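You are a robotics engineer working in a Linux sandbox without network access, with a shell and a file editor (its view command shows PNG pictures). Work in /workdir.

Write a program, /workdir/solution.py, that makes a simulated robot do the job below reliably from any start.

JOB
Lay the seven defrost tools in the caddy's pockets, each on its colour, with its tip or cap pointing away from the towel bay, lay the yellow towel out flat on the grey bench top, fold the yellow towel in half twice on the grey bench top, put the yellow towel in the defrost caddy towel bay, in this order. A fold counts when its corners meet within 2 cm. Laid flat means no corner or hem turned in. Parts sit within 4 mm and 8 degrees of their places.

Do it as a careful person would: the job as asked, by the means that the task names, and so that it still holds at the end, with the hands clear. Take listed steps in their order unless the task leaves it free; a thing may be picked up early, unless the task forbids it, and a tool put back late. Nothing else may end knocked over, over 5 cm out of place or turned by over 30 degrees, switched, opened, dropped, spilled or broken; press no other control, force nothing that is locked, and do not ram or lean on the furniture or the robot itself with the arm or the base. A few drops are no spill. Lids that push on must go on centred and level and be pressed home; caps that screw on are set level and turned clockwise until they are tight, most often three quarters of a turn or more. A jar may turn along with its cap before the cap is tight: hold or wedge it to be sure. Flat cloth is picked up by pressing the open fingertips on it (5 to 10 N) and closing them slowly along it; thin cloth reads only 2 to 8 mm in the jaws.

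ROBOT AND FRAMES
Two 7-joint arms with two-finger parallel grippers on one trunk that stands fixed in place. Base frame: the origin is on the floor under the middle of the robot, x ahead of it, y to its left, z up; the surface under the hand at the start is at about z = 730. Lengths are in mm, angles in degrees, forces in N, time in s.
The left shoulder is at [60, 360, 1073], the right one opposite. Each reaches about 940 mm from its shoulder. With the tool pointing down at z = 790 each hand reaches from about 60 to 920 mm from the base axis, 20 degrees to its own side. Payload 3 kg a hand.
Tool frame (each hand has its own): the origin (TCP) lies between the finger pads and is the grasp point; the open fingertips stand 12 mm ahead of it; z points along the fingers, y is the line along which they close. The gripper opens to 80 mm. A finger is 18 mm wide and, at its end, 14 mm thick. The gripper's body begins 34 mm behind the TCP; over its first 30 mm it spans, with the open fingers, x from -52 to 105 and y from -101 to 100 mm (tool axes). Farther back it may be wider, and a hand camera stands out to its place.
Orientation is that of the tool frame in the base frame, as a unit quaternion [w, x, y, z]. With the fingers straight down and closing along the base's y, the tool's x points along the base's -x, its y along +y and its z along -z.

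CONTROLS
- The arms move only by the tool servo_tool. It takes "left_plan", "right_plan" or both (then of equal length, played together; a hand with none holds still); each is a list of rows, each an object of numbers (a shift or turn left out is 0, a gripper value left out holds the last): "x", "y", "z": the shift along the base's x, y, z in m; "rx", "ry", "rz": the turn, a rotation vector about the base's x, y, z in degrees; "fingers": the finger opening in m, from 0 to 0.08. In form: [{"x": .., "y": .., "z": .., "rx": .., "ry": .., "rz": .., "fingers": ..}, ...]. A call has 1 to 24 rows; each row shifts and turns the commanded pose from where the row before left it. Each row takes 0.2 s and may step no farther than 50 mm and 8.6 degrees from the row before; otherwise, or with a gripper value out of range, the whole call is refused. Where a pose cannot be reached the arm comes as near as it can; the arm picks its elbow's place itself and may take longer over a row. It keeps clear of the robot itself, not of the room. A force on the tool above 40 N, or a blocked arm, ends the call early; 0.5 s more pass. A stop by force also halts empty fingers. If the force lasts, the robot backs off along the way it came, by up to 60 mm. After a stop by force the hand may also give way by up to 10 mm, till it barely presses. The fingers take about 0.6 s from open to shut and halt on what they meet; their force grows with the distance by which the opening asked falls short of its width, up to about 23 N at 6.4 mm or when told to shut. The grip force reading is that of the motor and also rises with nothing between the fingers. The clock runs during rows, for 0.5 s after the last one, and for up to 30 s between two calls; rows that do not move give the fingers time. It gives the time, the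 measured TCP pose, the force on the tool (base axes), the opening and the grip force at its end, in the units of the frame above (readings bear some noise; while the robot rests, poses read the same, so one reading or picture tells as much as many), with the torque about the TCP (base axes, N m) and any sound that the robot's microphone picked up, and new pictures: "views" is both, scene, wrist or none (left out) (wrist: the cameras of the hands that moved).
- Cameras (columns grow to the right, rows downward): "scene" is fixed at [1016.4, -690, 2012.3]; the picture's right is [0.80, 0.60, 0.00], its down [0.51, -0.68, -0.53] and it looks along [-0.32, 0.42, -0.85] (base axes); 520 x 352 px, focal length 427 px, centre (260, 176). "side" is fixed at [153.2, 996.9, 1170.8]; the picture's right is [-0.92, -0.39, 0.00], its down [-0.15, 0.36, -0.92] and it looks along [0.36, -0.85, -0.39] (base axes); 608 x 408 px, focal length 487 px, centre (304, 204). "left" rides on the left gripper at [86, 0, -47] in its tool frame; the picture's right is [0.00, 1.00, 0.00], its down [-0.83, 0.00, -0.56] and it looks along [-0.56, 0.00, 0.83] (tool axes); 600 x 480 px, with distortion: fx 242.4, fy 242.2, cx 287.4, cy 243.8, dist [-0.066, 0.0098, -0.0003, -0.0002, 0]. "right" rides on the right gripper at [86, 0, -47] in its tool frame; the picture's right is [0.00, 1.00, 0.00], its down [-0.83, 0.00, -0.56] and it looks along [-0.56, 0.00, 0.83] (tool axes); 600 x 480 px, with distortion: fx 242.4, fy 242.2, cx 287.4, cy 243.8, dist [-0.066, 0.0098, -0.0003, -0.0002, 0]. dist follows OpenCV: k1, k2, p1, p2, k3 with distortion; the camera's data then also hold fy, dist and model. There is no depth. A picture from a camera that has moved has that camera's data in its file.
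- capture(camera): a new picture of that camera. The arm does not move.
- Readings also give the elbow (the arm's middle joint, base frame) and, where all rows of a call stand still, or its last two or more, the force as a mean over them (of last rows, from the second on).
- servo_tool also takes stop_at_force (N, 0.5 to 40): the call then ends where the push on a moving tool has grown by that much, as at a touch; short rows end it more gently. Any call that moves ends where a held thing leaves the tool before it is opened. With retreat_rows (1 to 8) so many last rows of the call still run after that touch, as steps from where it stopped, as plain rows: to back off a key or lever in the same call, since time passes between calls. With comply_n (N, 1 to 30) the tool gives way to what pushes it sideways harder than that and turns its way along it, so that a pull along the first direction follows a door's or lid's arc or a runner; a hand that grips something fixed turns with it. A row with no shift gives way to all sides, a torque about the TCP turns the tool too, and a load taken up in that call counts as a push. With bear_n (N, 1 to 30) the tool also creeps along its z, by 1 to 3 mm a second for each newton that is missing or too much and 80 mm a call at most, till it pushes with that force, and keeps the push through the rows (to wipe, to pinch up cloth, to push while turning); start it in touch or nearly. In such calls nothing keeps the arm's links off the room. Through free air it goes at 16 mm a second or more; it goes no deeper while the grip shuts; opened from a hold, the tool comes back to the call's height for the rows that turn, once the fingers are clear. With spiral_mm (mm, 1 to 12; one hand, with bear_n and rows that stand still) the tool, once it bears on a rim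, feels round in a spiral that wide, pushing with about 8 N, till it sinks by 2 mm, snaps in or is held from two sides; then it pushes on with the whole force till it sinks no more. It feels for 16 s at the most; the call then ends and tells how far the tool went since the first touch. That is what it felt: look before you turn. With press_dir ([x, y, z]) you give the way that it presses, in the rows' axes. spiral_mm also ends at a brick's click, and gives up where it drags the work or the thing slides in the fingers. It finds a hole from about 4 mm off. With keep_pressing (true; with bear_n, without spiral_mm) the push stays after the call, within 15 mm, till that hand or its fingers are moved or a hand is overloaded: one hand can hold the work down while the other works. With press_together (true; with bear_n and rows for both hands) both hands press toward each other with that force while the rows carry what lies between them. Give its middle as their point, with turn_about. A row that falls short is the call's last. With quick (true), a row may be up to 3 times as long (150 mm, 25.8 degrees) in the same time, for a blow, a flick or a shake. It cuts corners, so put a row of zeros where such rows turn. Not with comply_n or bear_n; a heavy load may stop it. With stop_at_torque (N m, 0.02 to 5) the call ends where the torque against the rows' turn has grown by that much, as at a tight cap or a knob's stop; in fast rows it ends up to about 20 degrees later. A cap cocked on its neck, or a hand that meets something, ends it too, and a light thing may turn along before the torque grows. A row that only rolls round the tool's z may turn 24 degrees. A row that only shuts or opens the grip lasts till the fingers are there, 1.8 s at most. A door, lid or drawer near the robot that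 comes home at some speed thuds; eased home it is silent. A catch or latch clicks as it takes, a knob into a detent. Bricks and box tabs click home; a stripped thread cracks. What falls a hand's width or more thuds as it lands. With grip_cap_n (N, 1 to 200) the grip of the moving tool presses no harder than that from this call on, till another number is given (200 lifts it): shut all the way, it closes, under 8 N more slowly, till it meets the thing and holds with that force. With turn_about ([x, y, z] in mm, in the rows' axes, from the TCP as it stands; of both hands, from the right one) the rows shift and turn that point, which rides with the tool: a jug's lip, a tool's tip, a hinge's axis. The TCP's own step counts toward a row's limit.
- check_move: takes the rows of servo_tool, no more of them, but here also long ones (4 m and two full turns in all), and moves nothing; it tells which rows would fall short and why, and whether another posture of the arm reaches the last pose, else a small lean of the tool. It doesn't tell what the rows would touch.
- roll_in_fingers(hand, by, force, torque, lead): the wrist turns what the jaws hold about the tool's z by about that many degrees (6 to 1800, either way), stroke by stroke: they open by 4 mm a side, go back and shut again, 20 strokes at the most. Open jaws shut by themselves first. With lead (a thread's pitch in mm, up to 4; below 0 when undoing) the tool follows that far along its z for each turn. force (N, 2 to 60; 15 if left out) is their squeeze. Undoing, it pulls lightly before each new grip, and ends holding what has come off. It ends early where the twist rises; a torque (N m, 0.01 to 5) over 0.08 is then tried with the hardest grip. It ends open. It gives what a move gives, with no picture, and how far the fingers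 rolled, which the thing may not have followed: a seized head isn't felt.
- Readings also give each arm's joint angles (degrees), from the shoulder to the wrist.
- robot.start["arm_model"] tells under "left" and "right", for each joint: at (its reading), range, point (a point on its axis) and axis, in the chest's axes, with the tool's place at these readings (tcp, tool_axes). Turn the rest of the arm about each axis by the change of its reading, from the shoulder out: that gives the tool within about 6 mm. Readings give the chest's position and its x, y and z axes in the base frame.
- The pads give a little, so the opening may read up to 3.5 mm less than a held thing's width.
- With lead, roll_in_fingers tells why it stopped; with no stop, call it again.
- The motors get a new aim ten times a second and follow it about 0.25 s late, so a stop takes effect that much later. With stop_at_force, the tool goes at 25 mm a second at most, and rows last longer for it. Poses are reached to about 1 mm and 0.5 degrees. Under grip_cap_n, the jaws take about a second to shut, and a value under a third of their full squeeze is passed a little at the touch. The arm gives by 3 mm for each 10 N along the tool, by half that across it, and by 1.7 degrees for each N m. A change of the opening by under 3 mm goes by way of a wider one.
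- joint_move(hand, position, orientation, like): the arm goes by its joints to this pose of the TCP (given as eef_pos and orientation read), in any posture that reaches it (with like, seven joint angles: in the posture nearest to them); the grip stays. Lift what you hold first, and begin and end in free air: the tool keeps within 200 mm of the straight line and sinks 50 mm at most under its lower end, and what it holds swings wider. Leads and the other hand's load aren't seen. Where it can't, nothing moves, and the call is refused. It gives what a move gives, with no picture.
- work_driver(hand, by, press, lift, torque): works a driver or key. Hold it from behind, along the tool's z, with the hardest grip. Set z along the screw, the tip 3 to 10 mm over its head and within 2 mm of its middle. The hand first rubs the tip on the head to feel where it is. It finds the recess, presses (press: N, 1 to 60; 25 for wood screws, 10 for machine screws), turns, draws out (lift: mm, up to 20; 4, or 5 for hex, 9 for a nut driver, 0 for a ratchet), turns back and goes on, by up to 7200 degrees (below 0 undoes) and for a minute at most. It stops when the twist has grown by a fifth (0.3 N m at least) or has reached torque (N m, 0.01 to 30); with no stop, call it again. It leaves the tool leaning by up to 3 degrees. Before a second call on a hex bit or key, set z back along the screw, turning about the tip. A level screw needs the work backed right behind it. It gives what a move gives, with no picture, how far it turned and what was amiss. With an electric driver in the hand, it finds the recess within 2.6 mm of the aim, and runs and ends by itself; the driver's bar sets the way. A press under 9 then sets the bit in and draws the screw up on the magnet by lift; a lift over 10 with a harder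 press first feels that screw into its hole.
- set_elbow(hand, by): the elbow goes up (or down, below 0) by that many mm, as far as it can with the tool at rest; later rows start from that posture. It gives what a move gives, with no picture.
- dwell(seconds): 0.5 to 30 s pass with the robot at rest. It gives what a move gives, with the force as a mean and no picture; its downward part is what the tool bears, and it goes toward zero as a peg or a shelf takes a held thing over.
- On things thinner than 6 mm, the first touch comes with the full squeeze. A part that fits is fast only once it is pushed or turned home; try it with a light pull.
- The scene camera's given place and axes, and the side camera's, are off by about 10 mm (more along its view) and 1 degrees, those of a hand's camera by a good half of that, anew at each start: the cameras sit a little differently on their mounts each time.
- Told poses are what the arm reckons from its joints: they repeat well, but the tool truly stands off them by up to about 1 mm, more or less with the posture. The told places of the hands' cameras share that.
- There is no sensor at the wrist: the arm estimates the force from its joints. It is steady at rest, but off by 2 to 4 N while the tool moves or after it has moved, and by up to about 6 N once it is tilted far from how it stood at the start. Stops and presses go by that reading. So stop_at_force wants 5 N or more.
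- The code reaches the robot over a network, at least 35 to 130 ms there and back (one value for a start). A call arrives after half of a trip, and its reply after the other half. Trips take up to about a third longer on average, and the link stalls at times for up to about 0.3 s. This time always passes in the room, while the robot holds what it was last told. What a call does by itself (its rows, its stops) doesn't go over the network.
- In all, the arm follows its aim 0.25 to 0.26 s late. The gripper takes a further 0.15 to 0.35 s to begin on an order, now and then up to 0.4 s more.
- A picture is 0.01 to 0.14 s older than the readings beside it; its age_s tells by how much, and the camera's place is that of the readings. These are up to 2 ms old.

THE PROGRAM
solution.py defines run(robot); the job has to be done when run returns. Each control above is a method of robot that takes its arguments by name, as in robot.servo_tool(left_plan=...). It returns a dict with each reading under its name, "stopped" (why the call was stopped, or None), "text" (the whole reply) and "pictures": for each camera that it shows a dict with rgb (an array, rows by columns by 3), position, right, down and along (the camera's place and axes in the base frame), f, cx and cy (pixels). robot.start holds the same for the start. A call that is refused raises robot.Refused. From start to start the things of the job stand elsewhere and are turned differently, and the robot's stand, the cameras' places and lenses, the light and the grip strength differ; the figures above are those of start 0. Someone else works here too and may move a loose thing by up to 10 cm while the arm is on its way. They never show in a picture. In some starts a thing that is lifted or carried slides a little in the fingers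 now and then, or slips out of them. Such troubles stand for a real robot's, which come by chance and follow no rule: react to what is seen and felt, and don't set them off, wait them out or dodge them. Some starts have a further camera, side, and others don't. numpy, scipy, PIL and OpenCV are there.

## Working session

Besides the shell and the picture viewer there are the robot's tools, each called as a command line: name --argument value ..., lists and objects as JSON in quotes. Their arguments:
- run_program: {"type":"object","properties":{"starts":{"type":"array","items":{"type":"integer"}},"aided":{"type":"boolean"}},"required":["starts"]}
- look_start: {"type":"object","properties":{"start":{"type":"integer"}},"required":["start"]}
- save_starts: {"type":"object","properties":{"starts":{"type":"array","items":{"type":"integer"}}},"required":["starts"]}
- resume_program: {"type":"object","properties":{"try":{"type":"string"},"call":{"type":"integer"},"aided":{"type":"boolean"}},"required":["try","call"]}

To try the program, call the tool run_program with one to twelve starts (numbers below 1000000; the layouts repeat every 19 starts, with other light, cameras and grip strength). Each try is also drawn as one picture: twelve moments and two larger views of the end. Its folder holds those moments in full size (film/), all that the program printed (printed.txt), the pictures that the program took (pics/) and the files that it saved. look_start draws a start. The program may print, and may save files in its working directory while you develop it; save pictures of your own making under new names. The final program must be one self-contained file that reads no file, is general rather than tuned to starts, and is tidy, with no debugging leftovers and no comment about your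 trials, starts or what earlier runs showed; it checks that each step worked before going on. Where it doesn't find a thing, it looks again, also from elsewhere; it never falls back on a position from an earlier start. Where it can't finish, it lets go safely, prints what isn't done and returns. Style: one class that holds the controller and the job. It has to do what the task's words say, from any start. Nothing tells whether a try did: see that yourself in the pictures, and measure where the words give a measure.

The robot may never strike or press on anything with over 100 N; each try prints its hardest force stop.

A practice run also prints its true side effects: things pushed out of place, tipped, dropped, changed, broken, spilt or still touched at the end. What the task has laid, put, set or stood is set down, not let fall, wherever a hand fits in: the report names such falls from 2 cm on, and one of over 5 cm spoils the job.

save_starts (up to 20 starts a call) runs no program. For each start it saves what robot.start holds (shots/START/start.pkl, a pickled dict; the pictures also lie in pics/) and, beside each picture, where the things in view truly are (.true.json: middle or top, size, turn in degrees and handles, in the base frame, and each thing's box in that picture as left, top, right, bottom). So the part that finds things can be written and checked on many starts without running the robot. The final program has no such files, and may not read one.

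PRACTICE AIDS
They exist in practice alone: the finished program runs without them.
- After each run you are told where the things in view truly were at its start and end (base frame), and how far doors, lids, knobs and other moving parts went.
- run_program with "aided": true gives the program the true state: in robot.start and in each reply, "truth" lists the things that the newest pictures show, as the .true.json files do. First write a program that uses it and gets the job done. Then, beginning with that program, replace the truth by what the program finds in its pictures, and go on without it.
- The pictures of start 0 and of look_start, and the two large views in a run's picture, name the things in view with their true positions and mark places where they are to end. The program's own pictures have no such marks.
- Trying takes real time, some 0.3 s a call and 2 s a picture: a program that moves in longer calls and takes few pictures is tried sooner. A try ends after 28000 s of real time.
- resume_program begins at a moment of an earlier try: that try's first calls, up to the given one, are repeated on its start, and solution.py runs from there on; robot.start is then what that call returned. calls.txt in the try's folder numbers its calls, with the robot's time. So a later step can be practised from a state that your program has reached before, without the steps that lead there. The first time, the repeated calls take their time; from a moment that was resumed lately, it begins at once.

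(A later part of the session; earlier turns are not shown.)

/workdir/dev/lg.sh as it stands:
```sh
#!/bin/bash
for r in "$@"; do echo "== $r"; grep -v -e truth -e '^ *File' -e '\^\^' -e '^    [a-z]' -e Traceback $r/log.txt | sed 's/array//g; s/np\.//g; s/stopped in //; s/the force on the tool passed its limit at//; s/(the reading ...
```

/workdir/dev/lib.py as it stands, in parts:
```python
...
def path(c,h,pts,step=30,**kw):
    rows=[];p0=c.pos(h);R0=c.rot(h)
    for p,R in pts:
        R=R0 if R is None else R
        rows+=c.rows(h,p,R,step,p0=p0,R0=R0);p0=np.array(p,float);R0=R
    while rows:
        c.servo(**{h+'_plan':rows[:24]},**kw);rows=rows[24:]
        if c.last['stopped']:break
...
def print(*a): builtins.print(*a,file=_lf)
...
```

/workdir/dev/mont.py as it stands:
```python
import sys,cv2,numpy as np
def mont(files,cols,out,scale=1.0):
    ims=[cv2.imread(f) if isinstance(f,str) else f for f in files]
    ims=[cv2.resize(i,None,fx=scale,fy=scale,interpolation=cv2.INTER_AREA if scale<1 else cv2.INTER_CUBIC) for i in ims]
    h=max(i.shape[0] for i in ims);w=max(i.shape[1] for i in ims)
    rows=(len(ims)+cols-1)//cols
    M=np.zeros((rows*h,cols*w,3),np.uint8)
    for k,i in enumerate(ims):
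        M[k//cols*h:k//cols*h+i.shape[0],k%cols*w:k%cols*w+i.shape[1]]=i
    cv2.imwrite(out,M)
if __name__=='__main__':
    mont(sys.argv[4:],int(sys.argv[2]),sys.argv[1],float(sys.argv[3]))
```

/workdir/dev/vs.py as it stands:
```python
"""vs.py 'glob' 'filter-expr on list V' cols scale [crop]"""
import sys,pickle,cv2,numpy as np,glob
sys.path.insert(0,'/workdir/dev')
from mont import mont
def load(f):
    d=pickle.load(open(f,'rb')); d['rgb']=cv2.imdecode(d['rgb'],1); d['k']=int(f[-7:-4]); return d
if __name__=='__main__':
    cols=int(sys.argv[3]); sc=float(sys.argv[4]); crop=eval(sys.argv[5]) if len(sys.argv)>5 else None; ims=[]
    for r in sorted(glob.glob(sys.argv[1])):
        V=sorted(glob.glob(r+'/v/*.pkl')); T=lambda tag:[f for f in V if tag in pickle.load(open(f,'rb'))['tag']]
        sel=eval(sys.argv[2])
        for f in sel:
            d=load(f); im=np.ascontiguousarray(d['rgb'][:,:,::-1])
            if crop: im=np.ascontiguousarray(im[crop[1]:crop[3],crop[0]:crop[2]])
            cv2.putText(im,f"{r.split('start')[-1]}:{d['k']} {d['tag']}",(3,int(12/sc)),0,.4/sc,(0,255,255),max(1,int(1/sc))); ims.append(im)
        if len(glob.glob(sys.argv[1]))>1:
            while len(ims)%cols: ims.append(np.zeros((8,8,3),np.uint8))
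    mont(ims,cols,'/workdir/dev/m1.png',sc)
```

run_program --starts '[0,2,3,5,6,8,9,10,11,13,16,17]' --aided true

```text
start 0: the program ran to its end; ended at 343 s after 164 calls; force stops 0; side effects: none; picture: runs/024_start0/film.png
truly, at the start (base frame, mm): frost scraper middle [599.0, 486.0, 748.0], turned -26.0 degrees; seal brush middle [326.0, 402.0, 739.0], turned 167.0 degrees; de-icer spray middle [448.0, 415.0, 749.0], turned 0.0 degrees; drain bung middle [346.0, 532.0, 741.0], turned 14.0 degrees; door wedge middle [517.0, 375.0, 750.0], turned 163.0 degrees; probe thermometer middle [678.0, 415.0, 748.0], turned 0.0 degrees; seal wax stick middle [502.0, 492.0, 748.0], turned 165.0 degrees; yellow towel middle [744.0, -425.0, 758.0], its own corners [[692.0, -334.0, 736.0], [745.0, -450.0, 733.0], [787.0, -548.0, 733.0], [691.0, -367.0, 760.0]], 19% lying open; grey bench top top [725.0, -275.0, 730.0], turned -90.0 degrees; defrost caddy towel bay top [463.0, 170.0, 734.0], turned -90.0 degrees; defrost caddy middle [535.0, 170.0, 742.0], turned -90.0 degrees; tool board middle [535.0, 415.0, 734.0], turned -90.0 degrees
truly, at the end (base frame, mm): frost scraper middle [599.0, 486.0, 748.0], turned -26.0 degrees; seal brush middle [326.0, 402.0, 739.0], turned 167.0 degrees; de-icer spray middle [448.0, 415.0, 749.0], turned 0.0 degrees; drain bung middle [346.0, 532.0, 741.0], turned 14.0 degrees; door wedge middle [517.0, 375.0, 750.0], turned 163.0 degrees; probe thermometer middle [678.0, 415.0, 748.0], turned 0.0 degrees; seal wax stick middle [502.0, 492.0, 748.0], turned 165.0 degrees; yellow towel middle [473.0, 173.0, 756.0], its own corners [[533.0, 266.0, 737.0], [492.0, 260.0, 737.0], [479.0, 260.0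, 737.0], [541.0, 253.0, 741.0]], 21% lying open; grey bench top top [725.0, -275.0, 730.0], turned -90.0 degrees; defrost caddy towel bay top [463.0, 170.0, 734.0], turned -90.0 degrees; defrost caddy middle [535.0, 170.0, 742.0], turned -90.0 degrees; tool board middle [535.0, 415.0, 734.0], turned -90.0 degrees; leaflet middle [843.0, 115.0, 863.0], turned -90.0 degrees

start 2: the program ran to its end; ended at 461 s after 213 calls; force stops 0; side effects: none; picture: runs/024_start2/film.png
truly, at the start (base frame, mm): frost scraper middle [553.0, 418.0, 748.0], turned 2.0 degrees; seal brush middle [384.0, 411.0, 753.0], turned 2.0 degrees; de-icer spray middle [436.0, 413.0, 749.0], turned 2.0 degrees; drain bung middle [625.0, 390.0, 749.0], turned 138.0 degrees; door wedge middle [557.0, 557.0, 742.0], turned 136.0 degrees; probe thermometer middle [398.0, 555.0, 740.0], turned -85.0 degrees; seal wax stick middle [635.0, 485.0, 748.0], turned 68.0 degrees; yellow towel middle [681.0, -336.0, 758.0], its own corners [[629.0, -246.0, 734.0], [684.0, -360.0, 733.0], [724.0, -459.0, 733.0], [626.0, -273.0, 753.0]], 19% lying open; grey bench top top [725.0, -275.0, 730.0], turned -90.0 degrees; defrost caddy towel bay top [463.0, 170.0, 734.0], turned -90.0 degrees; defrost caddy middle [535.0, 170.0, 742.0], turned -90.0 degrees; tool board middle [523.0, 417.0, 734.0], turned -88.0 degrees; leaflet middle [856.0, 184.0, 863.0], turned -96.0 degrees
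truly, at the end (base frame, mm): frost scraper middle [553.0, 418.0, 748.0], turned 2.0 degrees; seal brush middle [384.0, 411.0, 753.0], turned 2.0 degrees; de-icer spray middle [436.0, 413.0, 749.0], turned 2.0 degrees; drain bung middle [625.0, 390.0, 749.0], turned 138.0 degrees; door wedge middle [557.0, 557.0, 742.0], turned 136.0 degrees; probe thermometer middle [398.0, 555.0, 740.0], turned -85.0 degrees; seal wax stick middle [635.0, 485.0, 748.0], turned 68.0 degrees; yellow towel middle [457.0, 171.0, 758.0], its own corners [[494.0, 253.0, 737.0], [512.0, 256.0, 750.0], [510.0, 269.0, 742.0], [499.0, 258.0, 741.0]], 20% lying open; grey bench top top [725.0, -275.0, 730.0], turned -90.0 degrees; defrost caddy towel bay top [463.0, 170.0, 734.0], turned -90.0 degrees; defrost caddy middle [535.0, 170.0, 742.0], turned -90.0 degrees; tool board middle [523.0, 417.0, 734.0], turned -88.0 degrees; leaflet middle [856.0, 184.0, 863.0], turned -96.0 degrees

start 3: the program ran to its end; ended at 365 s after 163 calls; force stops 1, the hardest at 40 N; side effects: none; picture: runs/024_start3/film.png
truly, at the start (base frame, mm): frost scraper middle [665.0, 415.0, 748.0], turned 0.0 degrees; seal brush middle [488.0, 460.0, 753.0], turned -112.0 degrees; de-icer spray middle [583.0, 536.0, 745.0], turned 7.0 degrees; drain bung middle [745.0, 564.0, 741.0], turned -163.0 degrees; door wedge middle [684.0, 539.0, 742.0], turned -11.0 degrees; probe thermometer middle [778.0, 415.0, 748.0], turned 0.0 degrees; seal wax stick middle [565.0, 396.0, 748.0], turned -84.0 degrees; yellow towel middle [786.0, -356.0, 759.0], its own corners [[733.0, -265.0, 736.0], [789.0, -380.0, 733.0], [832.0, -476.0, 733.0], [734.0, -309.0, 770.0]], 20% lying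 open; grey bench top top [825.0, -275.0, 730.0], turned -90.0 degrees; defrost caddy towel bay top [563.0, 170.0, 734.0], turned -90.0 degrees; tool board middle [635.0, 415.0, 734.0], turned -90.0 degrees; defrost caddy middle [635.0, 170.0, 742.0], turned -90.0 degrees
truly, at the end (base frame, mm): frost scraper middle [665.0, 415.0, 748.0], turned 0.0 degrees; seal brush middle [488.0, 460.0, 753.0], turned -112.0 degrees; de-icer spray middle [583.0, 536.0, 745.0], turned 7.0 degrees; drain bung middle [745.0, 564.0, 741.0], turned -163.0 degrees; door wedge middle [684.0, 539.0, 742.0], turned -11.0 degrees; probe thermometer middle [778.0, 415.0, 748.0], turned 0.0 degrees; seal wax stick middle [565.0, 396.0, 748.0], turned -84.0 degrees; yellow towel middle [662.0, -284.0, 738.0], its own corners [[522.0, -218.0, 733.0], [751.0, -510.0, 735.0], [528.0, -392.0, 733.0], [696.0, -48.0, 737.0]], 56% lying open; grey bench top top [825.0, -275.0, 730.0], turned -90.0 degrees; defrost caddy towel bay top [563.0, 170.0, 734.0], turned -90.0 degrees; tool board middle [635.0, 415.0, 734.0], turned -90.0 degrees
Trouble("the towel could not be laid flat")
job.Trouble: the towel could not be laid flat

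start 5: the program ran to its end; ended at 306 s after 147 calls; force stops 0; side effects: none; picture: runs/024_start5/film.png
truly, at the start (base frame, mm): frost scraper middle [600.0, 390.0, 748.0], turned -163.0 degrees; seal brush middle [340.0, 407.0, 750.0], turned -41.0 degrees; de-icer spray middle [425.0, 493.0, 748.0], turned 3.0 degrees; drain bung middle [658.0, 543.0, 741.0], turned 93.0 degrees; door wedge middle [497.0, 380.0, 750.0], turned -17.0 degrees; probe thermometer middle [676.0, 413.0, 748.0], turned 1.0 degrees; seal wax stick middle [542.0, 564.0, 740.0], turned -69.0 degrees; yellow towel middle [633.0, -341.0, 757.0], its own corners [[545.0, -287.0, 736.0], [641.0, -359.0, 733.0], [712.0, -449.0, 733.0], [561.0, -300.0, 748.0]], 21% lying open; grey bench top top [725.0, -275.0, 730.0], turned -90.0 degrees; defrost caddy towel bay top [463.0, 170.0, 734.0], turned -90.0 degrees; defrost caddy middle [535.0, 170.0, 742.0], turned -90.0 degrees; tool board middle [533.0, 411.0, 734.0], turned -89.0 degrees; leaflet middle [862.0, 194.0, 863.0], turned -96.0 degrees
truly, at the end (base frame, mm): frost scraper middle [600.0, 390.0, 748.0], turned -163.0 degrees; seal brush middle [340.0, 407.0, 750.0], turned -41.0 degrees; de-icer spray middle [425.0, 493.0, 748.0], turned 3.0 degrees; drain bung middle [658.0, 543.0, 741.0], turned 93.0 degrees; door wedge middle [497.0, 380.0, 750.0], turned -17.0 degrees; probe thermometer middle [676.0, 413.0, 748.0], turned 1.0 degrees; seal wax stick middle [542.0, 564.0, 740.0], turned -69.0 degrees; yellow towel middle [469.0, 172.0, 754.0], its own corners [[501.0, 263.0, 737.0], [538.0, 255.0, 752.0], [520.0, 264.0, 737.0], [503.0, 259.0, 744.0]], 23% lying open; grey bench top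 top [725.0, -275.0, 730.0], turned -90.0 degrees; defrost caddy towel bay top [463.0, 170.0, 734.0], turned -90.0 degrees; defrost caddy middle [535.0, 170.0, 742.0], turned -90.0 degrees; tool board middle [533.0, 411.0, 734.0], turned -89.0 degrees; leaflet middle [862.0, 194.0, 863.0], turned -96.0 degrees

start 6: the program ran to its end; ended at 395 s after 184 calls; force stops 1, the hardest at 40 N; side effects: none; picture: runs/024_start6/film.png
truly, at the start (base frame, mm): frost scraper middle [520.0, 448.0, 748.0], turned -2.0 degrees; seal brush middle [330.0, 485.0, 753.0], turned -178.0 degrees; de-icer spray middle [436.0, 515.0, 746.0], turned 144.0 degrees; drain bung middle [274.0, 360.0, 741.0], turned -22.0 degrees; door wedge middle [524.0, 320.0, 741.0], turned 142.0 degrees; probe thermometer middle [588.0, 493.0, 748.0], turned -155.0 degrees; seal wax stick middle [625.0, 380.0, 748.0], turned 49.0 degrees; yellow towel middle [568.0, -374.0, 757.0], its own corners [[483.0, -318.0, 737.0], [579.0, -388.0, 733.0], [643.0, -483.0, 733.0], [505.0, -344.0, 756.0]], 20% lying open; grey bench top top [675.0, -275.0, 730.0], turned -90.0 degrees; defrost caddy towel bay top [413.0, 170.0, 734.0], turned -90.0 degrees; defrost caddy middle [485.0, 170.0, 742.0], turned -90.0 degrees; tool board middle [485.0, 415.0, 734.0], turned -90.0 degrees; leaflet middle [809.0, 226.0, 863.0], turned -87.0 degrees
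truly, at the end (base frame, mm): frost scraper middle [520.0, 448.0, 748.0], turned -2.0 degrees; seal brush middle [330.0, 485.0, 753.0], turned -178.0 degrees; de-icer spray middle [436.0, 515.0, 746.0], turned 144.0 degrees; drain bung middle [274.0, 360.0, 741.0], turned -22.0 degrees; door wedge middle [524.0, 320.0, 741.0], turned 142.0 degrees; probe thermometer middle [588.0, 493.0, 748.0], turned -155.0 degrees; seal wax stick middle [625.0, 380.0, 748.0], turned 49.0 degrees; yellow towel middle [419.0, 171.0, 754.0], its own corners [[422.0, 264.0, 737.0], [478.0, 259.0, 750.0], [472.0, 271.0, 743.0], [468.0, 264.0, 738.0]], 21% lying open; grey bench top top [675.0, -275.0, 730.0], turned -90.0 degrees; defrost caddy towel bay top [413.0, 170.0, 734.0], turned -90.0 degrees; defrost caddy middle [485.0, 170.0, 742.0], turned -90.0 degrees; tool board middle [485.0, 415.0, 734.0], turned -90.0 degrees; leaflet middle [809.0, 226.0, 863.0], turned -87.0 degrees

start 8: the program ran to its end; ended at 361 s after 163 calls; force stops 3, the hardest at 40 N; side effects: none; picture: runs/024_start8/film.png
truly, at the start (base frame, mm): frost scraper middle [565.0, 415.0, 748.0], turned 0.0 degrees; seal brush middle [386.0, 506.0, 751.0], turned -13.0 degrees; de-icer spray middle [500.0, 432.0, 749.0], turned -163.0 degrees; drain bung middle [595.0, 590.0, 741.0], turned 27.0 degrees; door wedge middle [624.0, 343.0, 750.0], turned -123.0 degrees; probe thermometer middle [678.0, 415.0, 748.0], turned 0.0 degrees; seal wax stick middle [626.0, 479.0, 748.0], turned -17.0 degrees; yellow towel middle [657.0, -306.0, 758.0], its own corners [[586.0, -230.0, 735.0], [666.0, -329.0, 733.0], [730.0, -408.0, 733.0], [592.0, -263.0, 756.0]], 20%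 lying open; grey bench top top [725.0, -275.0, 730.0], turned -90.0 degrees; defrost caddy towel bay top [463.0, 170.0, 734.0], turned -90.0 degrees; tool board middle [535.0, 415.0, 734.0], turned -90.0 degrees; defrost caddy middle [535.0, 170.0, 742.0], turned -90.0 degrees; leaflet middle [868.0, 207.0, 863.0], turned -98.0 degrees
truly, at the end (base frame, mm): frost scraper middle [565.0, 415.0, 748.0], turned 0.0 degrees; seal brush middle [386.0, 506.0, 751.0], turned -13.0 degrees; de-icer spray middle [500.0, 432.0, 749.0], turned -163.0 degrees; drain bung middle [595.0, 590.0, 741.0], turned 27.0 degrees; door wedge middle [624.0, 343.0, 750.0], turned -123.0 degrees; probe thermometer middle [678.0, 415.0, 748.0], turned 0.0 degrees; seal wax stick middle [626.0, 479.0, 748.0], turned -17.0 degrees; yellow towel middle [510.0, -301.0, 741.0], its own corners [[494.0, -40.0, 757.0], [564.0, -417.0, 733.0], [531.0, -533.0, 734.0], [454.0, -287.0, 733.0]], 42% lying open; grey bench top top [725.0, -275.0, 730.0], turned -90.0 degrees; defrost caddy towel bay top [463.0, 170.0, 734.0], turned -90.0 degrees; defrost caddy middle [535.0, 170.0, 742.0], turned -90.0 degrees; tool board middle [535.0, 415.0, 734.0], turned -90.0 degrees
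Trouble("the towel could not be laid flat")
job.Trouble: the towel could not be laid flat

start 9: the program ran to its end; ended at 393 s after 182 calls; force stops 0; side effects: none; picture: runs/024_start9/film.png
truly, at the start (base frame, mm): frost scraper middle [613.0, 471.0, 748.0], turned -3.0 degrees; seal brush middle [580.0, 626.0, 745.0], turned 118.0 degrees; de-icer spray middle [445.0, 479.0, 749.0], turned -35.0 degrees; drain bung middle [443.0, 604.0, 741.0], turned 157.0 degrees; door wedge middle [679.0, 449.0, 750.0], turned -138.0 degrees; probe thermometer middle [742.0, 433.0, 748.0], turned 169.0 degrees; seal wax stick middle [701.0, 593.0, 740.0], turned -108.0 degrees; yellow towel middle [806.0, -319.0, 758.0], its own corners [[748.0, -231.0, 736.0], [811.0, -344.0, 733.0], [863.0, -434.0, 733.0], [748.0, -268.0, 758.0]], 19% lying open; grey bench top top [775.0, -225.0, 730.0], turned -90.0 degrees; defrost caddy towel bay top [513.0, 220.0, 734.0], turned -90.0 degrees; defrost caddy middle [585.0, 220.0, 742.0], turned -90.0 degrees; tool board middle [583.0, 472.0, 734.0], turned -93.0 degrees
truly, at the end (base frame, mm): frost scraper middle [613.0, 471.0, 748.0], turned -3.0 degrees; seal brush middle [580.0, 626.0, 745.0], turned 118.0 degrees; de-icer spray middle [445.0, 479.0, 749.0], turned -35.0 degrees; drain bung middle [443.0, 604.0, 741.0], turned 157.0 degrees; door wedge middle [679.0, 449.0, 750.0], turned -138.0 degrees; probe thermometer middle [742.0, 433.0, 748.0], turned 169.0 degrees; seal wax stick middle [701.0, 593.0, 740.0], turned -108.0 degrees; yellow towel middle [520.0, 218.0, 755.0], its own corners [[529.0, 293.0, 737.0], [583.0, 306.0, 746.0], [539.0, 295.0, 737.0], [535.0, 290.0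, 737.0]], 21% lying open; grey bench top top [775.0, -225.0, 730.0], turned -90.0 degrees; defrost caddy towel bay top [513.0, 220.0, 734.0], turned -90.0 degrees; defrost caddy middle [585.0, 220.0, 742.0], turned -90.0 degrees; tool board middle [583.0, 472.0, 734.0], turned -93.0 degrees; leaflet middle [939.0, 256.0, 863.0], turned -76.0 degrees

start 10: the program ran to its end; ended at 363 s after 168 calls; force stops 8, the hardest at 40 N; side effects: none; picture: runs/024_start10/film.png
truly, at the start (base frame, mm): frost scraper middle [615.0, 465.0, 748.0], turned 0.0 degrees; seal brush middle [415.0, 431.0, 753.0], turned -100.0 degrees; de-icer spray middle [392.0, 539.0, 741.0], turned 1.0 degrees; drain bung middle [736.0, 508.0, 749.0], turned -57.0 degrees; door wedge middle [675.0, 420.0, 750.0], turned 0.0 degrees; probe thermometer middle [623.0, 636.0, 740.0], turned -71.0 degrees; seal wax stick middle [558.0, 476.0, 748.0], turned -14.0 degrees; yellow towel middle [723.0, -322.0, 758.0], its own corners [[658.0, -241.0, 736.0], [730.0, -347.0, 733.0], [787.0, -434.0, 733.0], [662.0, -278.0, 759.0]], 20% lying open; grey bench top top [775.0, -225.0, 730.0], turned -90.0 degrees; defrost caddy towel bay top [513.0, 220.0, 734.0], turned -90.0 degrees; tool board middle [585.0, 465.0, 734.0], turned -90.0 degrees
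truly, at the end (base frame, mm): frost scraper middle [615.0, 465.0, 748.0], turned 0.0 degrees; seal brush middle [415.0, 431.0, 753.0], turned -100.0 degrees; de-icer spray middle [392.0, 539.0, 741.0], turned 1.0 degrees; drain bung middle [736.0, 508.0, 749.0], turned -57.0 degrees; door wedge middle [675.0, 420.0, 750.0], turned 0.0 degrees; probe thermometer middle [623.0, 636.0, 740.0], turned -71.0 degrees; seal wax stick middle [558.0, 476.0, 748.0], turned -14.0 degrees; yellow towel middle [530.0, -207.0, 733.0], its own corners [[381.0, -10.0, 733.0], [380.0, -403.0, 733.0], [676.0, -407.0, 733.0], [673.0, -10.0, 740.0]], 100% lying open; grey bench top top [775.0, -225.0, 730.0], turned -90.0 degrees; defrost caddy towel bay top [513.0, 220.0, 734.0], turned -90.0 degrees; tool board middle [585.0, 465.0, 734.0], turned -90.0 degrees; defrost caddy middle [585.0, 220.0, 742.0], turned -90.0 degrees
Trouble("the towel could not be laid flat")
job.Trouble: the towel could not be laid flat

start 11: the program ran to its end; ended at 390 s after 173 calls; force stops 3, the hardest at 40 N; side effects: none; picture: runs/024_start11/film.png
truly, at the start (base frame, mm): frost scraper middle [665.0, 415.0, 748.0], turned 0.0 degrees; seal brush middle [447.0, 418.0, 750.0], turned 37.0 degrees; de-icer spray middle [580.0, 412.0, 749.0], turned -31.0 degrees; drain bung middle [702.0, 589.0, 741.0], turned 153.0 degrees; door wedge middle [728.0, 397.0, 750.0], turned -6.0 degrees; probe thermometer middle [782.0, 509.0, 746.0], turned -19.0 degrees; seal wax stick middle [527.0, 509.0, 743.0], turned -96.0 degrees; yellow towel middle [753.0, -400.0, 757.0], its own corners [[673.0, -333.0, 736.0], [757.0, -418.0, 733.0], [820.0, -514.0, 733.0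], [695.0, -365.0, 763.0]], 21% lying open; grey bench top top [825.0, -275.0, 730.0], turned -90.0 degrees; defrost caddy towel bay top [563.0, 170.0, 734.0], turned -90.0 degrees; defrost caddy middle [635.0, 170.0, 742.0], turned -90.0 degrees; tool board middle [635.0, 415.0, 734.0], turned -90.0 degrees
truly, at the end (base frame, mm): frost scraper middle [665.0, 415.0, 748.0], turned 0.0 degrees; seal brush middle [447.0, 418.0, 750.0], turned 37.0 degrees; de-icer spray middle [580.0, 412.0, 749.0], turned -31.0 degrees; drain bung middle [702.0, 589.0, 741.0], turned 153.0 degrees; door wedge middle [728.0, 397.0, 750.0], turned -6.0 degrees; probe thermometer middle [782.0, 509.0, 746.0], turned -19.0 degrees; seal wax stick middle [527.0, 509.0, 743.0], turned -96.0 degrees; yellow towel middle [607.0, -239.0, 743.0], its own corners [[636.0, -323.0, 738.0], [674.0, -439.0, 752.0], [733.0, -274.0, 736.0], [609.0, -111.0, 732.0]], 43% lying open; grey bench top top [825.0, -275.0, 730.0], turned -90.0 degrees; defrost caddy towel bay top [563.0, 170.0, 734.0], turned -90.0 degrees; defrost caddy middle [635.0, 170.0, 742.0], turned -90.0 degrees; tool board middle [635.0, 415.0, 734.0], turned -90.0 degrees
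Trouble("the towel could not be laid flat")
job.Trouble: the towel could not be laid flat

start 13: the program ran to its end; ended at 381 s after 167 calls; force stops 4, the hardest at 40 N; side effects: none; picture: runs/024_start13/film.png
truly, at the start (base frame, mm): frost scraper middle [614.0, 373.0, 748.0], turned 3.0 degrees; seal brush middle [446.0, 364.0, 753.0], turned 3.0 degrees; de-icer spray middle [485.0, 379.0, 749.0], turned 3.0 degrees; drain bung middle [536.0, 503.0, 741.0], turned -150.0 degrees; door wedge middle [467.0, 521.0, 742.0], turned -139.0 degrees; probe thermometer middle [752.0, 447.0, 748.0], turned -95.0 degrees; seal wax stick middle [646.0, 523.0, 740.0], turned 171.0 degrees; yellow towel middle [733.0, -473.0, 756.0], its own corners [[654.0, -403.0, 736.0], [737.0, -491.0, 733.0], [797.0, -588.0, 733.0], [674.0, -435.0, 761.0]], 22% lying open; grey bench top top [775.0, -325.0, 730.0], turned -90.0 degrees; defrost caddy towel bay top [513.0, 120.0, 734.0], turned -90.0 degrees; tool board middle [584.0, 371.0, 734.0], turned -87.0 degrees; defrost caddy middle [585.0, 120.0, 742.0], turned -90.0 degrees; leaflet middle [922.0, 129.0, 863.0], turned -104.0 degrees
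truly, at the end (base frame, mm): frost scraper middle [614.0, 373.0, 748.0], turned 3.0 degrees; seal brush middle [446.0, 364.0, 753.0], turned 3.0 degrees; de-icer spray middle [485.0, 379.0, 749.0], turned 3.0 degrees; drain bung middle [536.0, 503.0, 741.0], turned -150.0 degrees; door wedge middle [467.0, 521.0, 742.0], turned -139.0 degrees; probe thermometer middle [752.0, 447.0, 748.0], turned -95.0 degrees; seal wax stick middle [646.0, 523.0, 740.0], turned 171.0 degrees; yellow towel middle [546.0, -345.0, 739.0], its own corners [[481.0, -320.0, 740.0], [578.0, -587.0, 733.0], [574.0, -400.0, 733.0], [532.0, -109.0, 733.0]], 55% lying open; grey bench top top [775.0, -325.0, 730.0], turned -90.0 degrees; defrost caddy towel bay top [513.0, 120.0, 734.0], turned -90.0 degrees; defrost caddy middle [585.0, 120.0, 742.0], turned -90.0 degrees; tool board middle [584.0, 371.0, 734.0], turned -87.0 degrees; leaflet middle [922.0, 129.0, 863.0], turned -104.0 degrees
Trouble("the towel could not be laid flat")
job.Trouble: the towel could not be laid flat

start 16: the program ran to its end; ended at 315 s after 151 calls; force stops 3, the hardest at 40 N; side effects: none; picture: runs/024_start16/film.png
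truly, at the start (base frame, mm): frost scraper middle [721.0, 576.0, 740.0], turned 61.0 degrees; seal brush middle [593.0, 383.0, 753.0], turned -1.0 degrees; de-icer spray middle [446.0, 385.0, 749.0], turned -31.0 degrees; drain bung middle [670.0, 385.0, 749.0], turned 129.0 degrees; door wedge middle [508.0, 520.0, 745.0], turned 44.0 degrees; probe thermometer middle [678.0, 463.0, 748.0], turned 96.0 degrees; seal wax stick middle [553.0, 415.0, 748.0], turned 0.0 degrees; yellow towel middle [706.0, -322.0, 756.0], its own corners [[613.0, -275.0, 735.0], [716.0, -337.0, 733.0], [795.0, -419.0, 733.0], [632.0, -299.0, 755.0]], 21% lying open; grey bench top top [775.0, -275.0, 730.0], turned -90.0 degrees; defrost caddy towel bay top [513.0, 170.0, 734.0], turned -90.0 degrees; defrost caddy middle [585.0, 170.0, 742.0], turned -90.0 degrees; tool board middle [585.0, 415.0, 734.0], turned -90.0 degrees
truly, at the end (base frame, mm): frost scraper middle [721.0, 576.0, 740.0], turned 61.0 degrees; seal brush middle [593.0, 383.0, 753.0], turned -1.0 degrees; de-icer spray middle [446.0, 385.0, 749.0], turned -31.0 degrees; drain bung middle [670.0, 385.0, 749.0], turned 129.0 degrees; door wedge middle [508.0, 520.0, 745.0], turned 44.0 degrees; probe thermometer middle [678.0, 463.0, 748.0], turned 96.0 degrees; seal wax stick middle [553.0, 415.0, 748.0], turned 0.0 degrees; yellow towel middle [517.0, 175.0, 753.0], its own corners [[568.0, 268.0, 737.0], [550.0, 256.0, 737.0], [533.0, 262.0, 737.0], [573.0, 245.0, 737.0]], 23% lying open; grey bench top top [775.0, -275.0, 730.0], turned -90.0 degrees; defrost caddy towel bay top [513.0, 170.0, 734.0], turned -90.0 degrees; defrost caddy middle [585.0, 170.0, 742.0], turned -90.0 degrees; tool board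 middle [585.0, 415.0, 734.0], turned -90.0 degrees; leaflet middle [908.0, 235.0, 863.0], turned -95.0 degrees

start 17: the program ran to its end; ended at 356 s after 158 calls; force stops 0; side effects: defrost towel is still touched; picture: runs/024_start17/film.png
truly, at the start (base frame, mm): frost scraper middle [615.0, 365.0, 748.0], turned 0.0 degrees; seal brush middle [429.0, 402.0, 753.0], turned 6.0 degrees; de-icer spray middle [493.0, 392.0, 749.0], turned 174.0 degrees; drain bung middle [569.0, 476.0, 740.0], turned -18.0 degrees; door wedge middle [737.0, 524.0, 742.0], turned -180.0 degrees; probe thermometer middle [726.0, 449.0, 746.0], turned 110.0 degrees; seal wax stick middle [381.0, 373.0, 740.0], turned 177.0 degrees; yellow towel middle [798.0, -447.0, 757.0], its own corners [[706.0, -404.0, 735.0], [810.0, -463.0, 733.0], [891.0, -542.0, 733.0], [721.0, -422.0, 752.0]], 21% lying open; grey bench top top [775.0, -325.0, 730.0], turned -90.0 degrees; defrost caddy towel bay top [513.0, 120.0, 734.0], turned -90.0 degrees; defrost caddy middle [585.0, 120.0, 742.0], turned -90.0 degrees; tool board middle [585.0, 365.0, 734.0], turned -90.0 degrees; leaflet middle [932.0, 175.0, 863.0], turned -79.0 degrees
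truly, at the end (base frame, mm): frost scraper middle [615.0, 365.0, 748.0], turned 0.0 degrees; seal brush middle [429.0, 402.0, 753.0], turned 6.0 degrees; de-icer spray middle [493.0, 392.0, 749.0], turned 174.0 degrees; drain bung middle [569.0, 476.0, 740.0], turned -18.0 degrees; door wedge middle [737.0, 524.0, 742.0], turned -180.0 degrees; probe thermometer middle [726.0, 449.0, 746.0], turned 110.0 degrees; seal wax stick middle [381.0, 373.0, 740.0], turned 177.0 degrees; yellow towel middle [593.0, -326.0, 737.0], its own corners [[665.0, -134.0, 746.0], [643.0, -520.0, 754.0], [643.0, -518.0, 748.0], [662.0, -128.0, 736.0]], 48% lying open; grey bench top top [775.0, -325.0, 730.0], turned -90.0 degrees; defrost caddy towel bay top [513.0, 120.0, 734.0], turned -90.0 degrees; tool board middle [585.0, 365.0, 734.0], turned -90.0 degrees
Trouble("both layers could not be pinched")
job.Trouble: both layers could not be pinched
```

```bash
cd /workdir; cat > dev/cs.py <<'E'
import sys,re,glob
for r in sorted(glob.glob(sys.argv[1])):
    out=[]; L=open(r+'/log.txt').read().split('\n')
    for l in L:
        m=re.search(r'^\[(\d+) c(\d+).*towel area (\S+) \[ *(\S+) +(\S+) *\] fault (\d+)',l)
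        if m: out.append(f'<{int(m[1])-1}:{m[3]}>')
        for k,v in (('DRAW None','HEAP'),('DRAW [','D'),('TURN','T'),('FLAT','FLAT'),('ONCE','ONCE'),('FOLDED','FOLDED'),('BAY','BAY'),('40 N','!'),("pinch ['",'m'),('slipped','SLIP'),('FAIL','FAIL')):
            if k in l and 'File' not in l and not l.startswith('    t=') and 'raise' not in l: out.append(v)
        if 'SPREAD' in l: out.append('H' if '280.0' in l else 'S')
        if 'while laying' in l: out.append('('+l[27:60]+')')
    t=re.findall(r' r(\d+)\]',' '.join(L))
    print(r[5:],t[-1],' '.join(out))
E
python3 dev/cs.py 'runs/024_*'; grep -h -A1 -e CAL runs/024_*/log.txt | grep -v '^--' | cut -c1-50 | paste - -; for s in 0 2 5 6 9 16 17; do echo == $s; sed -n '/FLAT/,$p' runs/024_start$s/log.txt | grep -e truth -e pinch -e shift -e area -e BAY -e laid| sed 's/array//g; s/  */ /g; s/^\[[^]]*\]//' | cut -c1-150; done
```

```text
024_start0 1267 <11:0.19> D <12:0.44> D m <13:0.52> S m <14:0.55> T m <15:0.81> H <16:0.99> FLAT <19:0.50> ONCE <21:0.25> FOLDED BAY
024_start10 1218 <11:0.19> D <12:0.35> D ! ! <13:0.50> S ! ! <14:0.43> S ! <15:0.42> D ! FAIL ( the right hand did not get to it) <16:0.19> D <17:0.50> S ! ! <18:0.55> T <19:0.98> H
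024_start11 1307 <11:0.20> D <12:0.45> D m <13:0.55> S m <14:0.54> T m ! FAIL ! ( stopped in row 21 (right hand): ) <15:0.43> D <16:0.49> D <17:0.37> S ! ! <18:0.58> T <19:0.60> D
024_start13 1415 <11:0.19> D <12:0.46> D <13:0.38> D <14:0.39> S ! ! <15:0.47> S ! ! <16:0.55> D <17:0.55> D m <18:0.55> D <19:0.51> D
024_start16 1174 <11:0.20> D <12:0.39> D <13:0.52> S ! ! ! m <14:0.54> T FAIL ( stopped in row 21 (right hand): ) <15:0.98> H <16:0.96> FLAT <19:0.49> ONCE <21:0.26> FOLDED BAY
024_start17 1319 <11:0.16> D <12:0.37> D <13:0.46> S <14:0.54> D <15:0.50> S m <16:0.54> T <17:0.97> H <18:0.96> FLAT <21:0.49> ONCE
024_start2 1667 <11:0.18> D <12:0.28> D <13:0.45> D m m <14:0.53> D m <15:0.46> D <16:0.52> S m <17:0.52> T <18:0.96> H <19:0.96> FLAT <22:0.48> ONCE <24:0.24> FOLDED BAY
024_start3 1270 <11:0.20> D <12:0.41> D m <13:0.36> D <14:0.41> D <15:0.54> S m <16:0.52> T <17:0.83> D <18:0.46> S <19:0.54> T ! FAIL ! ( stopped in row 22 (right hand): )
024_start5 1094 <11:0.20> D <12:0.49> D <13:0.56> S <14:0.54> T <15:0.97> H <16:0.97> FLAT <19:0.49> ONCE <21:0.25> FOLDED BAY
024_start6 1506 <11:0.19> D <12:0.35> D <13:0.48> S <14:0.46> S ! <15:0.51> T <16:0.97> H <17:0.96> H <18:0.97> FLAT <21:0.49> ONCE <23:0.25> FOLDED BAY
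024_start8 1299 <11:0.19> D <12:0.28> D <13:0.44> S <14:0.43> S ! <15:0.43> D ! <16:0.45> D ! <17:0.47> D <18:0.42> D m <19:0.40> D
024_start9 1457 <11:0.20> D <12:0.33> D <13:0.44> D m <14:0.51> S <15:0.54> T <16:0.85> H <17:0.96> H <18:0.97> FLAT <21:0.49> ONCE <23:0.25> FOLDED BAY
[11 c25 t39 r93] CAL [535.69, 170.85, 0.15] {'left	true caddy 535.0 170.0
[11 c26 t43 r91] CAL [585.92, 220.35, 0.13] {'left	true caddy 585.0 220.0
[11 c25 t40 r87] CAL [636.38, 171.6, 0.11] {'left'	true caddy 635.0 170.0
[11 c25 t38 r92] CAL [586.95, 120.98, -0.02] {'lef	true caddy 585.0 120.0
[11 c25 t37 r86] CAL [585.41, 170.29, 0.05] {'left	true caddy 585.0 170.0
[11 c25 t38 r89] CAL [585.79, 118.9, -0.02] {'left	true caddy 585.0 120.0
[11 c25 t41 r87] CAL [535.57, 170.03, 0.07] {'left	true caddy 535.0 170.0
[11 c25 t41 r88] CAL [636.64, 170.46, -0.02] {'lef	true caddy 635.0 170.0
[11 c25 t40 r88] CAL [536.15, 170.09, 0.12] {'left	true caddy 535.0 170.0
[11 c25 t38 r87] CAL [485.35, 170.18, -0.0] {'left	true caddy 485.0 170.0
[11 c25 t40 r91] CAL [534.5, 169.96, -0.13] {'left	true caddy 535.0 170.0
[11 c25 t39 r94] CAL [586.49, 220.92, 0.01] {'left	true caddy 585.0 220.0
== 0
 pinch [] [('left', ([361.1, -79.6, 756.8]), -90, 4.5, 22.9), ('right', ([ 360.6, -426.2, 756.2]), 90, 6.3, 5.3)]
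 shift left [641.1 -52.1] [-14.9 -4.4] [[500, -446, 818], [502, -62, 818], [626, -57, 733], [624, -455, 733]]
 shift right [ 641.4 -453.1] [-16.1 0.1] [[500, -446, 818], [502, -62, 818], [626, -57, 733], [624, -455, 733]]
 laid [([595.6, -84.1, 874.7]), ([ 595.7, -425.9, 874. ])]
 towel area 0.50 [408. 154.5] fault 9 [([478, -460], 82, 'S'), ([628, -452], 87, 'S'), ([627, -56], 91, 'S'), ([478, -48], 80, 'S')]
 truth ([[625, -446, 747], [621, -65, 751], [628, -58, 733], [626, -454, 733]], 0.52)
 pinch [] [('right', ([ 562.9, -433.8, 756.3]), 3, 9.8, 23.1)]
 shift right [627.4 -56.4] [ 8.2 -17.8] [[620, -258, 871], [621, -86, 751], [628, -78, 733], [607, -277, 848]]
 laid [([ 567.6, -112.5, 882.8])]
 towel area 0.25 [201.3 160.7] fault 12 [([477, -256], 96, 'S'), ([638, -270], 84, 'S'), ([636, -71], 91, 'S'), ([486, -67], 90, 'S')]
 truth ([[632, -75, 751], [627, -80, 743], [628, -73, 733], [631, -83, 759]], 0.26)
 pinch [] [('left', ([ 559.7, -167.9, 757.9]), -91, 18.2, 18.5)]
 BAY ([[533, 266, 737], [492, 260, 737], [479, 260, 737], [541, 253, 741]], 0.21)
== 2
 pinch [] [('left', ([362.1, -89.8, 755.1]), -90, 4.2, 37.3), ('right', ([ 363.3, -425.5, 756.2]), 90, 4.3, 36.8)]
 shift left [638.8 -58. ] [-11.1 -1.4] [[622, -59, 735], [626, -456, 733], [500, -446, 843], [492, -66, 820]]
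 shift right [ 637.1 -455.7] [-11. 1.] [[622, -59, 735], [626, -456, 733], [500, -446, 843], [492, -66, 820]]
 laid [([597.7, -87.4, 874.6]), ([ 595.9, -425.9, 874.6])]
 towel area 0.48 [413. 153.3] fault 12 [([503, -466], 75, ''), ([652, -448], 87, 'S'), ([626, -55], 92, 'S'), ([476, -50], 75, '')]
 truth ([[623, -59, 733], [640, -453, 733], [653, -445, 733], [626, -60, 751]], 0.51)
 pinch [] [('right', ([ 585.5, -434.8, 755.9]), 7, 9.1, 31.7)]
 shift right [626.4 -55.9] [ 8.1 -15.1] [[622, -79, 733], [607, -270, 851], [630, -253, 876], [625, -80, 751]]
 laid [([ 568.1, -108.8, 883.1])]
 towel area 0.24 [203.2 151.7] fault 10 [([488, -263], 91, 'S'), ([637, -268], 85, 'S'), ([634, -64], 87, 'S'), ([482, -74], 93, 'S')]
 truth ([[623, -75, 733], [616, -78, 759], [633, -66, 748], [630, -75, 740]], 0.26)
 pinch [] [('left', ([ 560.5, -169.3, 757.6]), -89, 15.1, 33.0)]
 BAY ([[494, 253, 737], [512, 256, 750], [510, 269, 742], [499, 258, 741]], 0.2)
== 5
 pinch [] [('left', ([359.7, -84.5, 755.5]), -89, 4.2, 39.2), ('right', ([ 363.8, -426. , 757.4]), 91, 4.2, 38.5)]
 shift left [639. -53.5] [-14.4 0.3] [[622, -53, 733], [622, -450, 733], [501, -444, 817], [490, -59, 818]]
 shift right [ 638. -449.5] [-11.8 2.3] [[622, -53, 733], [622, -450, 733], [501, -444, 817], [489, -59, 818]]
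 laid [([594.7, -81.8, 874.9]), ([ 596.1, -420.2, 874.1])]
 towel area 0.49 [411. 150.5] fault 9 [([480, -458], 78, 'S'), ([628, -449], 89, 'S'), ([624, -50], 87, 'S'), ([478, -42], 77, 'S')]
 truth ([[625, -53, 733], [624, -450, 733], [624, -442, 750], [624, -56, 748]], 0.52)
 pinch [] [('right', ([ 562.9, -431.7, 755.9]), 4, 8.7, 39.2)]
 shift right [624.2 -50.9] [ 9.7 -12.4] [[624, -71, 733], [590, -276, 854], [615, -246, 885], [624, -73, 748]]
 laid [([ 566.8, -100.8, 882.5])]
 towel area 0.25 [203.1 153.6] fault 12 [([481, -249], 95, 'S'), ([632, -260], 86, 'S'), ([635, -63], 97, 'S'), ([489, -56], 102, '')]
 truth ([[625, -64, 733], [630, -72, 757], [634, -63, 743], [627, -66, 738]], 0.27)
 pinch [] [('left', ([ 560.2, -158.5, 756.9]), -92, 12.2, 32.8)]
 BAY ([[501, 263, 737], [538, 255, 752], [520, 264, 737], [503, 259, 744]], 0.23)
== 6
 pinch [] [('left', ([359.3, -85.7, 755.5]), -90, 4.0, 42.0), ('right', ([ 359.5, -427.9, 756.5]), 90, 4.2, 41.5)]
 shift left [637.1 -55.1] [-9.2 -2.9] [[623, -57, 733], [622, -455, 733], [495, -451, 823], [499, -65, 823]]
 shift right [ 636.3 -453.4] [-13.1 0.9] [[623, -57, 733], [622, -455, 733], [495, -451, 823], [498, -64, 823]]
 laid [([597.5, -86.2, 874.8]), ([ 593.6, -425.2, 874.3])]
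 towel area 0.49 [406.6 149.7] fault 9 [([480, -456], 86, 'S'), ([625, -452], 87, 'S'), ([620, -55], 94, 'S'), ([477, -46], 77, 'S')]
 truth ([[623, -56, 733], [625, -453, 733], [624, -449, 747], [618, -62, 752]], 0.52)
 pinch [] [('right', ([ 560. , -432. , 756.2]), 2, 8.4, 41.6)]
 shift right [620.2 -55.1] [ 10.1 -18.9] [[622, -78, 733], [594, -282, 851], [615, -263, 871], [618, -84, 751]]
 laid [([ 562.4, -112.9, 883. ])]
 towel area 0.25 [204.9 153.1] fault 9 [([478, -257], 94, 'S'), ([631, -267], 84, 'S'), ([632, -67], 90, 'S'), ([485, -65], 102, '')]
 truth ([[623, -71, 733], [629, -81, 759], [631, -71, 750], [624, -77, 742]], 0.26)
 pinch [] [('left', ([ 557.7, -166. , 757.7]), -91, 14.3, 37.6)]
 BAY ([[422, 264, 737], [478, 259, 750], [472, 271, 743], [468, 264, 738]], 0.21)
== 9
 pinch [] [('left', ([399.2, -37.5, 755.8]), -90, 4.2, 27.2), ('right', ([ 396.2, -383.5, 756.8]), 90, 6.3, 7.2)]
 shift left [678.2 -10.5] [-16.7 2.4] [[657, -9, 735], [659, -405, 733], [527, -401, 833], [539, -25, 828]]
 shift right [ 677.6 -402.8] [-14.8 0.9] [[657, -9, 735], [659, -405, 733], [527, -401, 833], [539, -25, 828]]
 laid [([630.8, -35.2, 874.1]), ([ 632.6, -374.6, 874.7])]
 towel area 0.49 [412.5 151.2] fault 16 [([524, -416], 75, ''), ([669, -395], 99, ''), ([661, -10], 87, 'S'), ([516, 0], 80, 'S')]
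 truth ([[658, -9, 734], [656, -404, 733], [668, -394, 737], [659, -19, 749]], 0.49)
 pinch [] [('right', ([ 601.2, -383.1, 756.2]), 8, 6.6, 23.4)]
 shift right [661.9 -10. ] [ 7.3 -18.8] [[657, -29, 734], [625, -227, 852], [670, -189, 878], [657, -37, 749]]
 laid [([601.7, -65.9, 883.4])]
 towel area 0.25 [205.5 163.4] fault 14 [([518, -212], 88, 'S'), ([674, -218], 89, 'S'), ([677, -22], 91, 'S'), ([515, -29], 98, '')]
 truth ([[655, -24, 733], [659, -32, 756], [675, -25, 744], [659, -31, 739]], 0.27)
 pinch [] [('left', ([ 597.3, -121.3, 758.1]), -90, 14.0, 24.8)]
 BAY ([[529, 293, 737], [583, 306, 746], [539, 295, 737], [535, 290, 737]], 0.21)
== 16
 pinch [] [('left', ([394.6, -79.9, 755.3]), -89, 4.5, 33.0), ('right', ([ 402.5, -416.9, 755.7]), 91, 4.2, 33.1)]
 shift left [672.8 -44.3] [-10.9 -5.4] [[545, -437, 829], [533, -57, 820], [654, -49, 742], [669, -444, 733]]
 shift right [ 684.8 -442. ] [-15.3 -0.8] [[544, -437, 829], [533, -57, 820], [654, -49, 742], [669, -444, 733]]
 laid [([632.2, -78.5, 875.6]), ([ 638.5, -414.9, 876.2])]
 towel area 0.49 [408.1 155.3] fault 12 [([522, -455], 77, 'S'), ([666, -442], 93, 'S'), ([659, -46], 87, 'S'), ([513, -43], 80, 'S')]
 truth ([[664, -439, 742], [655, -61, 755], [657, -48, 740], [669, -444, 733]], 0.51)
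 pinch [] [('right', ([ 599.7, -426.2, 754.6]), 5, 9.0, 27.7)]
 shift right [659. -46.8] [ 11.8 -13.9] [[657, -236, 880], [654, -79, 754], [655, -66, 740], [651, -269, 854]]
 laid [([ 604.8, -100.6, 883. ])]
 towel area 0.26 [205.6 166.3] fault 15 [([517, -248], 94, 'S'), ([682, -255], 87, 'S'), ([679, -67], 102, ''), ([514, -73], 114, '')]
 truth ([[671, -61, 749], [662, -70, 741], [656, -59, 735], [677, -70, 754]], 0.28)
 pinch [] [('left', ([ 598.9, -162.2, 757.5]), -89, 14.8, 28.4)]
 BAY ([[568, 268, 737], [550, 256, 737], [533, 262, 737], [573, 245, 737]], 0.23)
== 17
 pinch [] [('left', ([ 394.7, -133.3, 758.1]), -90, 6.3, 6.1), ('right', ([ 393.8, -474.1, 757. ]), 90, 6.3, 6.8)]
 shift left [ 660.6 -100.8] [ 1.6 -7.8] [[524, -109, 815], [533, -495, 819], [658, -503, 735], [657, -106, 737]]
 shift right [ 676.5 -502.4] [-13. -3.4] [[524, -109, 815], [533, -495, 819], [658, -503, 735], [657, -106, 737]]
 laid [([ 634.4, -137. , 874.7]), ([ 631.4, -478.4, 874.6])]
 towel area 0.49 [409.5 150. ] fault 9 [([515, -511], 90, 'S'), ([663, -508], 91, 'S'), ([666, -110], 89, 'S'), ([516, -100], 78, 'S')]
 truth ([[664, -114, 746], [661, -501, 745], [660, -503, 734], [661, -108, 736]], 0.5)
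 pinch [] [('right', ([ 598.1, -487.9, 756.1]), 1, 5.9, 16.5)]
 t=j.fold_lengthwise(t); j.say('ONCE'); t=j.fold_across(t); j.say('FOLDED'); j.put_in_bay(t); j.tag='bay'; j.look('left',j.in_caddy((-72,0)),260.); j.
 raise Trouble("both layers could not be pinched")
job.Trouble: both layers could not be pinched
```

```bash
cd /workdir; python3 - <<'E'
import sys,glob,pickle,cv2,numpy as np
sys.path.insert(0,'dev')
from vs import load
from mont import mont
ims=[]
for s in (3,8,10,11,13):
    for k in range(12,20):
        d=load(f'runs/024_start{s}/v/{k:03d}.pkl'); im=np.ascontiguousarray(d['rgb'][20:340,110:490,::-1]); cv2.putText(im,f'{s}:{k}',(3,22),0,.8,(0,255,255),2); ims.append(im)
mont(ims,8,'dev/m1.png',0.62)
E
W=190 dev/lg.sh runs/024_start8 | sed -n '/\[14 c/,$p' | head -40; grep -h -B3 -A3 FAIL runs/024_start{3,11,16,10}/log.txt | grep -e FAIL -e STOP -e TURN| cut -c1-200
```

```text
[14 c55 t0 r505] towel area 0.44 [503.9 176.6] fault 98 [([427, -528], 54, ''), ([553, -447], 128, ''), ([556, -120], 124, ''), ([484, -25], 38, ''), ([420, -203], 94, 'S')]
[14 c55 t0 r505] SPREAD [([488.1, -60.3]), ([ 438.2, -495.2])] (428.0, 240.0, 270.0, float64(584.499133131202), 46.0)
[14 c64 t134 r551] pinch [] [('left', ([488.2, -59.8, 751.6]), -85, 4.4, 28.1), ('right', ([ 437.9, -495. , 752.9]), 72, 8.1, 18.2)]
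[15 c71 t0 r624] towel area 0.43 [496.4 205.9] fault 146 [([411, -380], 94, 'S'), ([575, -546], 36, ''), ([579, -50], 36, ''), ([389, -222], 93, 'S')]
[15 c71 t0 r624] SPREAD [([581.8, -85.5]), ([ 578.2, -512.1])] (426.5429373856424, 240.0, 270.0, float64(584.499133131202), 46.0)
 STOP 78 row 2 (right hand): 40 N 
[15 c80 t170 r663] pinch [] [('left', ([582.8, -85.4, 751.5]), -86, 5.9, 8.7), ('right', ([ 579.5, -512.3, 752.1]), 86, 7.8, 22.8)]
[16 c87 t0 r734] towel area 0.43 [497.9 206.8] fault 149 [([410, -377], 94, 'S'), ([580, -550], 35, ''), ([579, -52], 40, ''), ([391, -223], 93, 'S')]
[16 c87 t0 r734] DRAW [ 580.2 -550.1]
 STOP 92 row 1 (right hand): 40 N 
[16 c94 t202 r762] pinch [] [('right', ([ 582.5, -514.3, 753.5]), 88, 7.0, 27.4)]
[17 c102 t0 r863] towel area 0.45 [496.9 160.4] fault 103 [([455, -431], 111, ''), ([613, -520], 43, ''), ([526, -28], 50, '')]
[17 c102 t0 r863] DRAW [ 613.3 -520. ]
 STOP 107 row 2 (right hand): 40 N 
[17 c109 t233 r899] pinch [] [('right', ([ 598.4, -489.1, 752.7]), 297, 6.7, 11.0)]
[18 c117 t0 r991] towel area 0.47 [508.8 172.9] fault 117 [([388, -523], 58, ''), ([503, -29], 44, '')]
[18 c117 t0 r991] DRAW [ 388.7 -523.1]
[18 c123 t266 r1026] pinch [] [('right', ([ 409.2, -494.1, 753.2]), 55, 7.8, 21.6)]
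[19 c131 t0 r1109] towel area 0.42 [484.5 142.9] fault 99 [([479, -457], 138, ''), ([557, -517], 90, 'S'), ([498, -31], 52, '')]
[19 c131 t0 r1109] DRAW [ 557.1 -517.1]
 STOP 137 row 3 (right hand): the held thing left the tool
[19 c137 t302 r1153] pinch ['right'] [('right', ([ 551. , -482.9, 754.6]), 280, 0.0, 21.8)]
[19 c143 t310 r1179] pinch [] [('right', ([ 550.2, -478.7, 753.4]), 280, 5.2, 28.3)]
[20 c151 t0 r1271] towel area 0.40 [495.5 139.3] fault 93 [([495, -534], 85, 'S'), ([482, -31], 45, '')]
[20 c151 t0 r1271] DRAW [ 495.1 -534.9]
[20 c157 t344 r1299] pinch [] [('right', ([ 499.3, -500.4, 755.5]), 83, 4.8, 28.3)]
job.Trouble: the towel could not be laid flat

[20 c152 t0 r1219] TURN [ 468.6 -366.3] (array([691.6, -57.5]), array([ 718.2, -511.2]))
   STOP 159 stopped in row 22 (right hand): the force on the tool passed its limit at 40 N (the readings are from after th
      FAIL right want [ 940.5 -334.5  756. ] at [ 938.  -334.6  761.5] [0.4, 82.4, 2.5, 43.7, -3.5, 16.7, -90.9] [384.0, -353.9, 1033.1]
   STOP 97 stopped in row 21 (right hand): the force on the tool passed its limit at 40 N (the readings are from after th
      FAIL right want [ 926.8 -255.5  756. ] at [ 924.7 -256.3  759.7] [5.6, 79.3, 2.1, 49.7, -3.8, 14.1, -77.5] [384.0, -324.8, 1050.0]
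[15 c78 t0 r640] TURN [ 432.8 -228.4] (array([671.7, -63.8]), array([ 648.9, -543.5]))
   STOP 85 stopped in row 21 (right hand): the held thing left the tool; the commanded pose is now the measured one
      FAIL right want [ 885.  -253.5  756. ] at [ 884.  -253.4  755.7] [0.1, 73.8, 12.8, 53.0, -17.8, 37.1, -72.9] [386.0, -341.0, 1084.0]
   STOP 99 stopped in row 2 (right hand): the force on the tool passed its limit at 40 N (the readings are from after the
      FAIL right want [ 550.9 -830.  1230. ] at [ 553.4 -751.1 1231.4] [-163.7, -41.0, 92.6, 74.0, 41.9, 100.3, -146.8] [284.9, -380.1, 1308.9]
```

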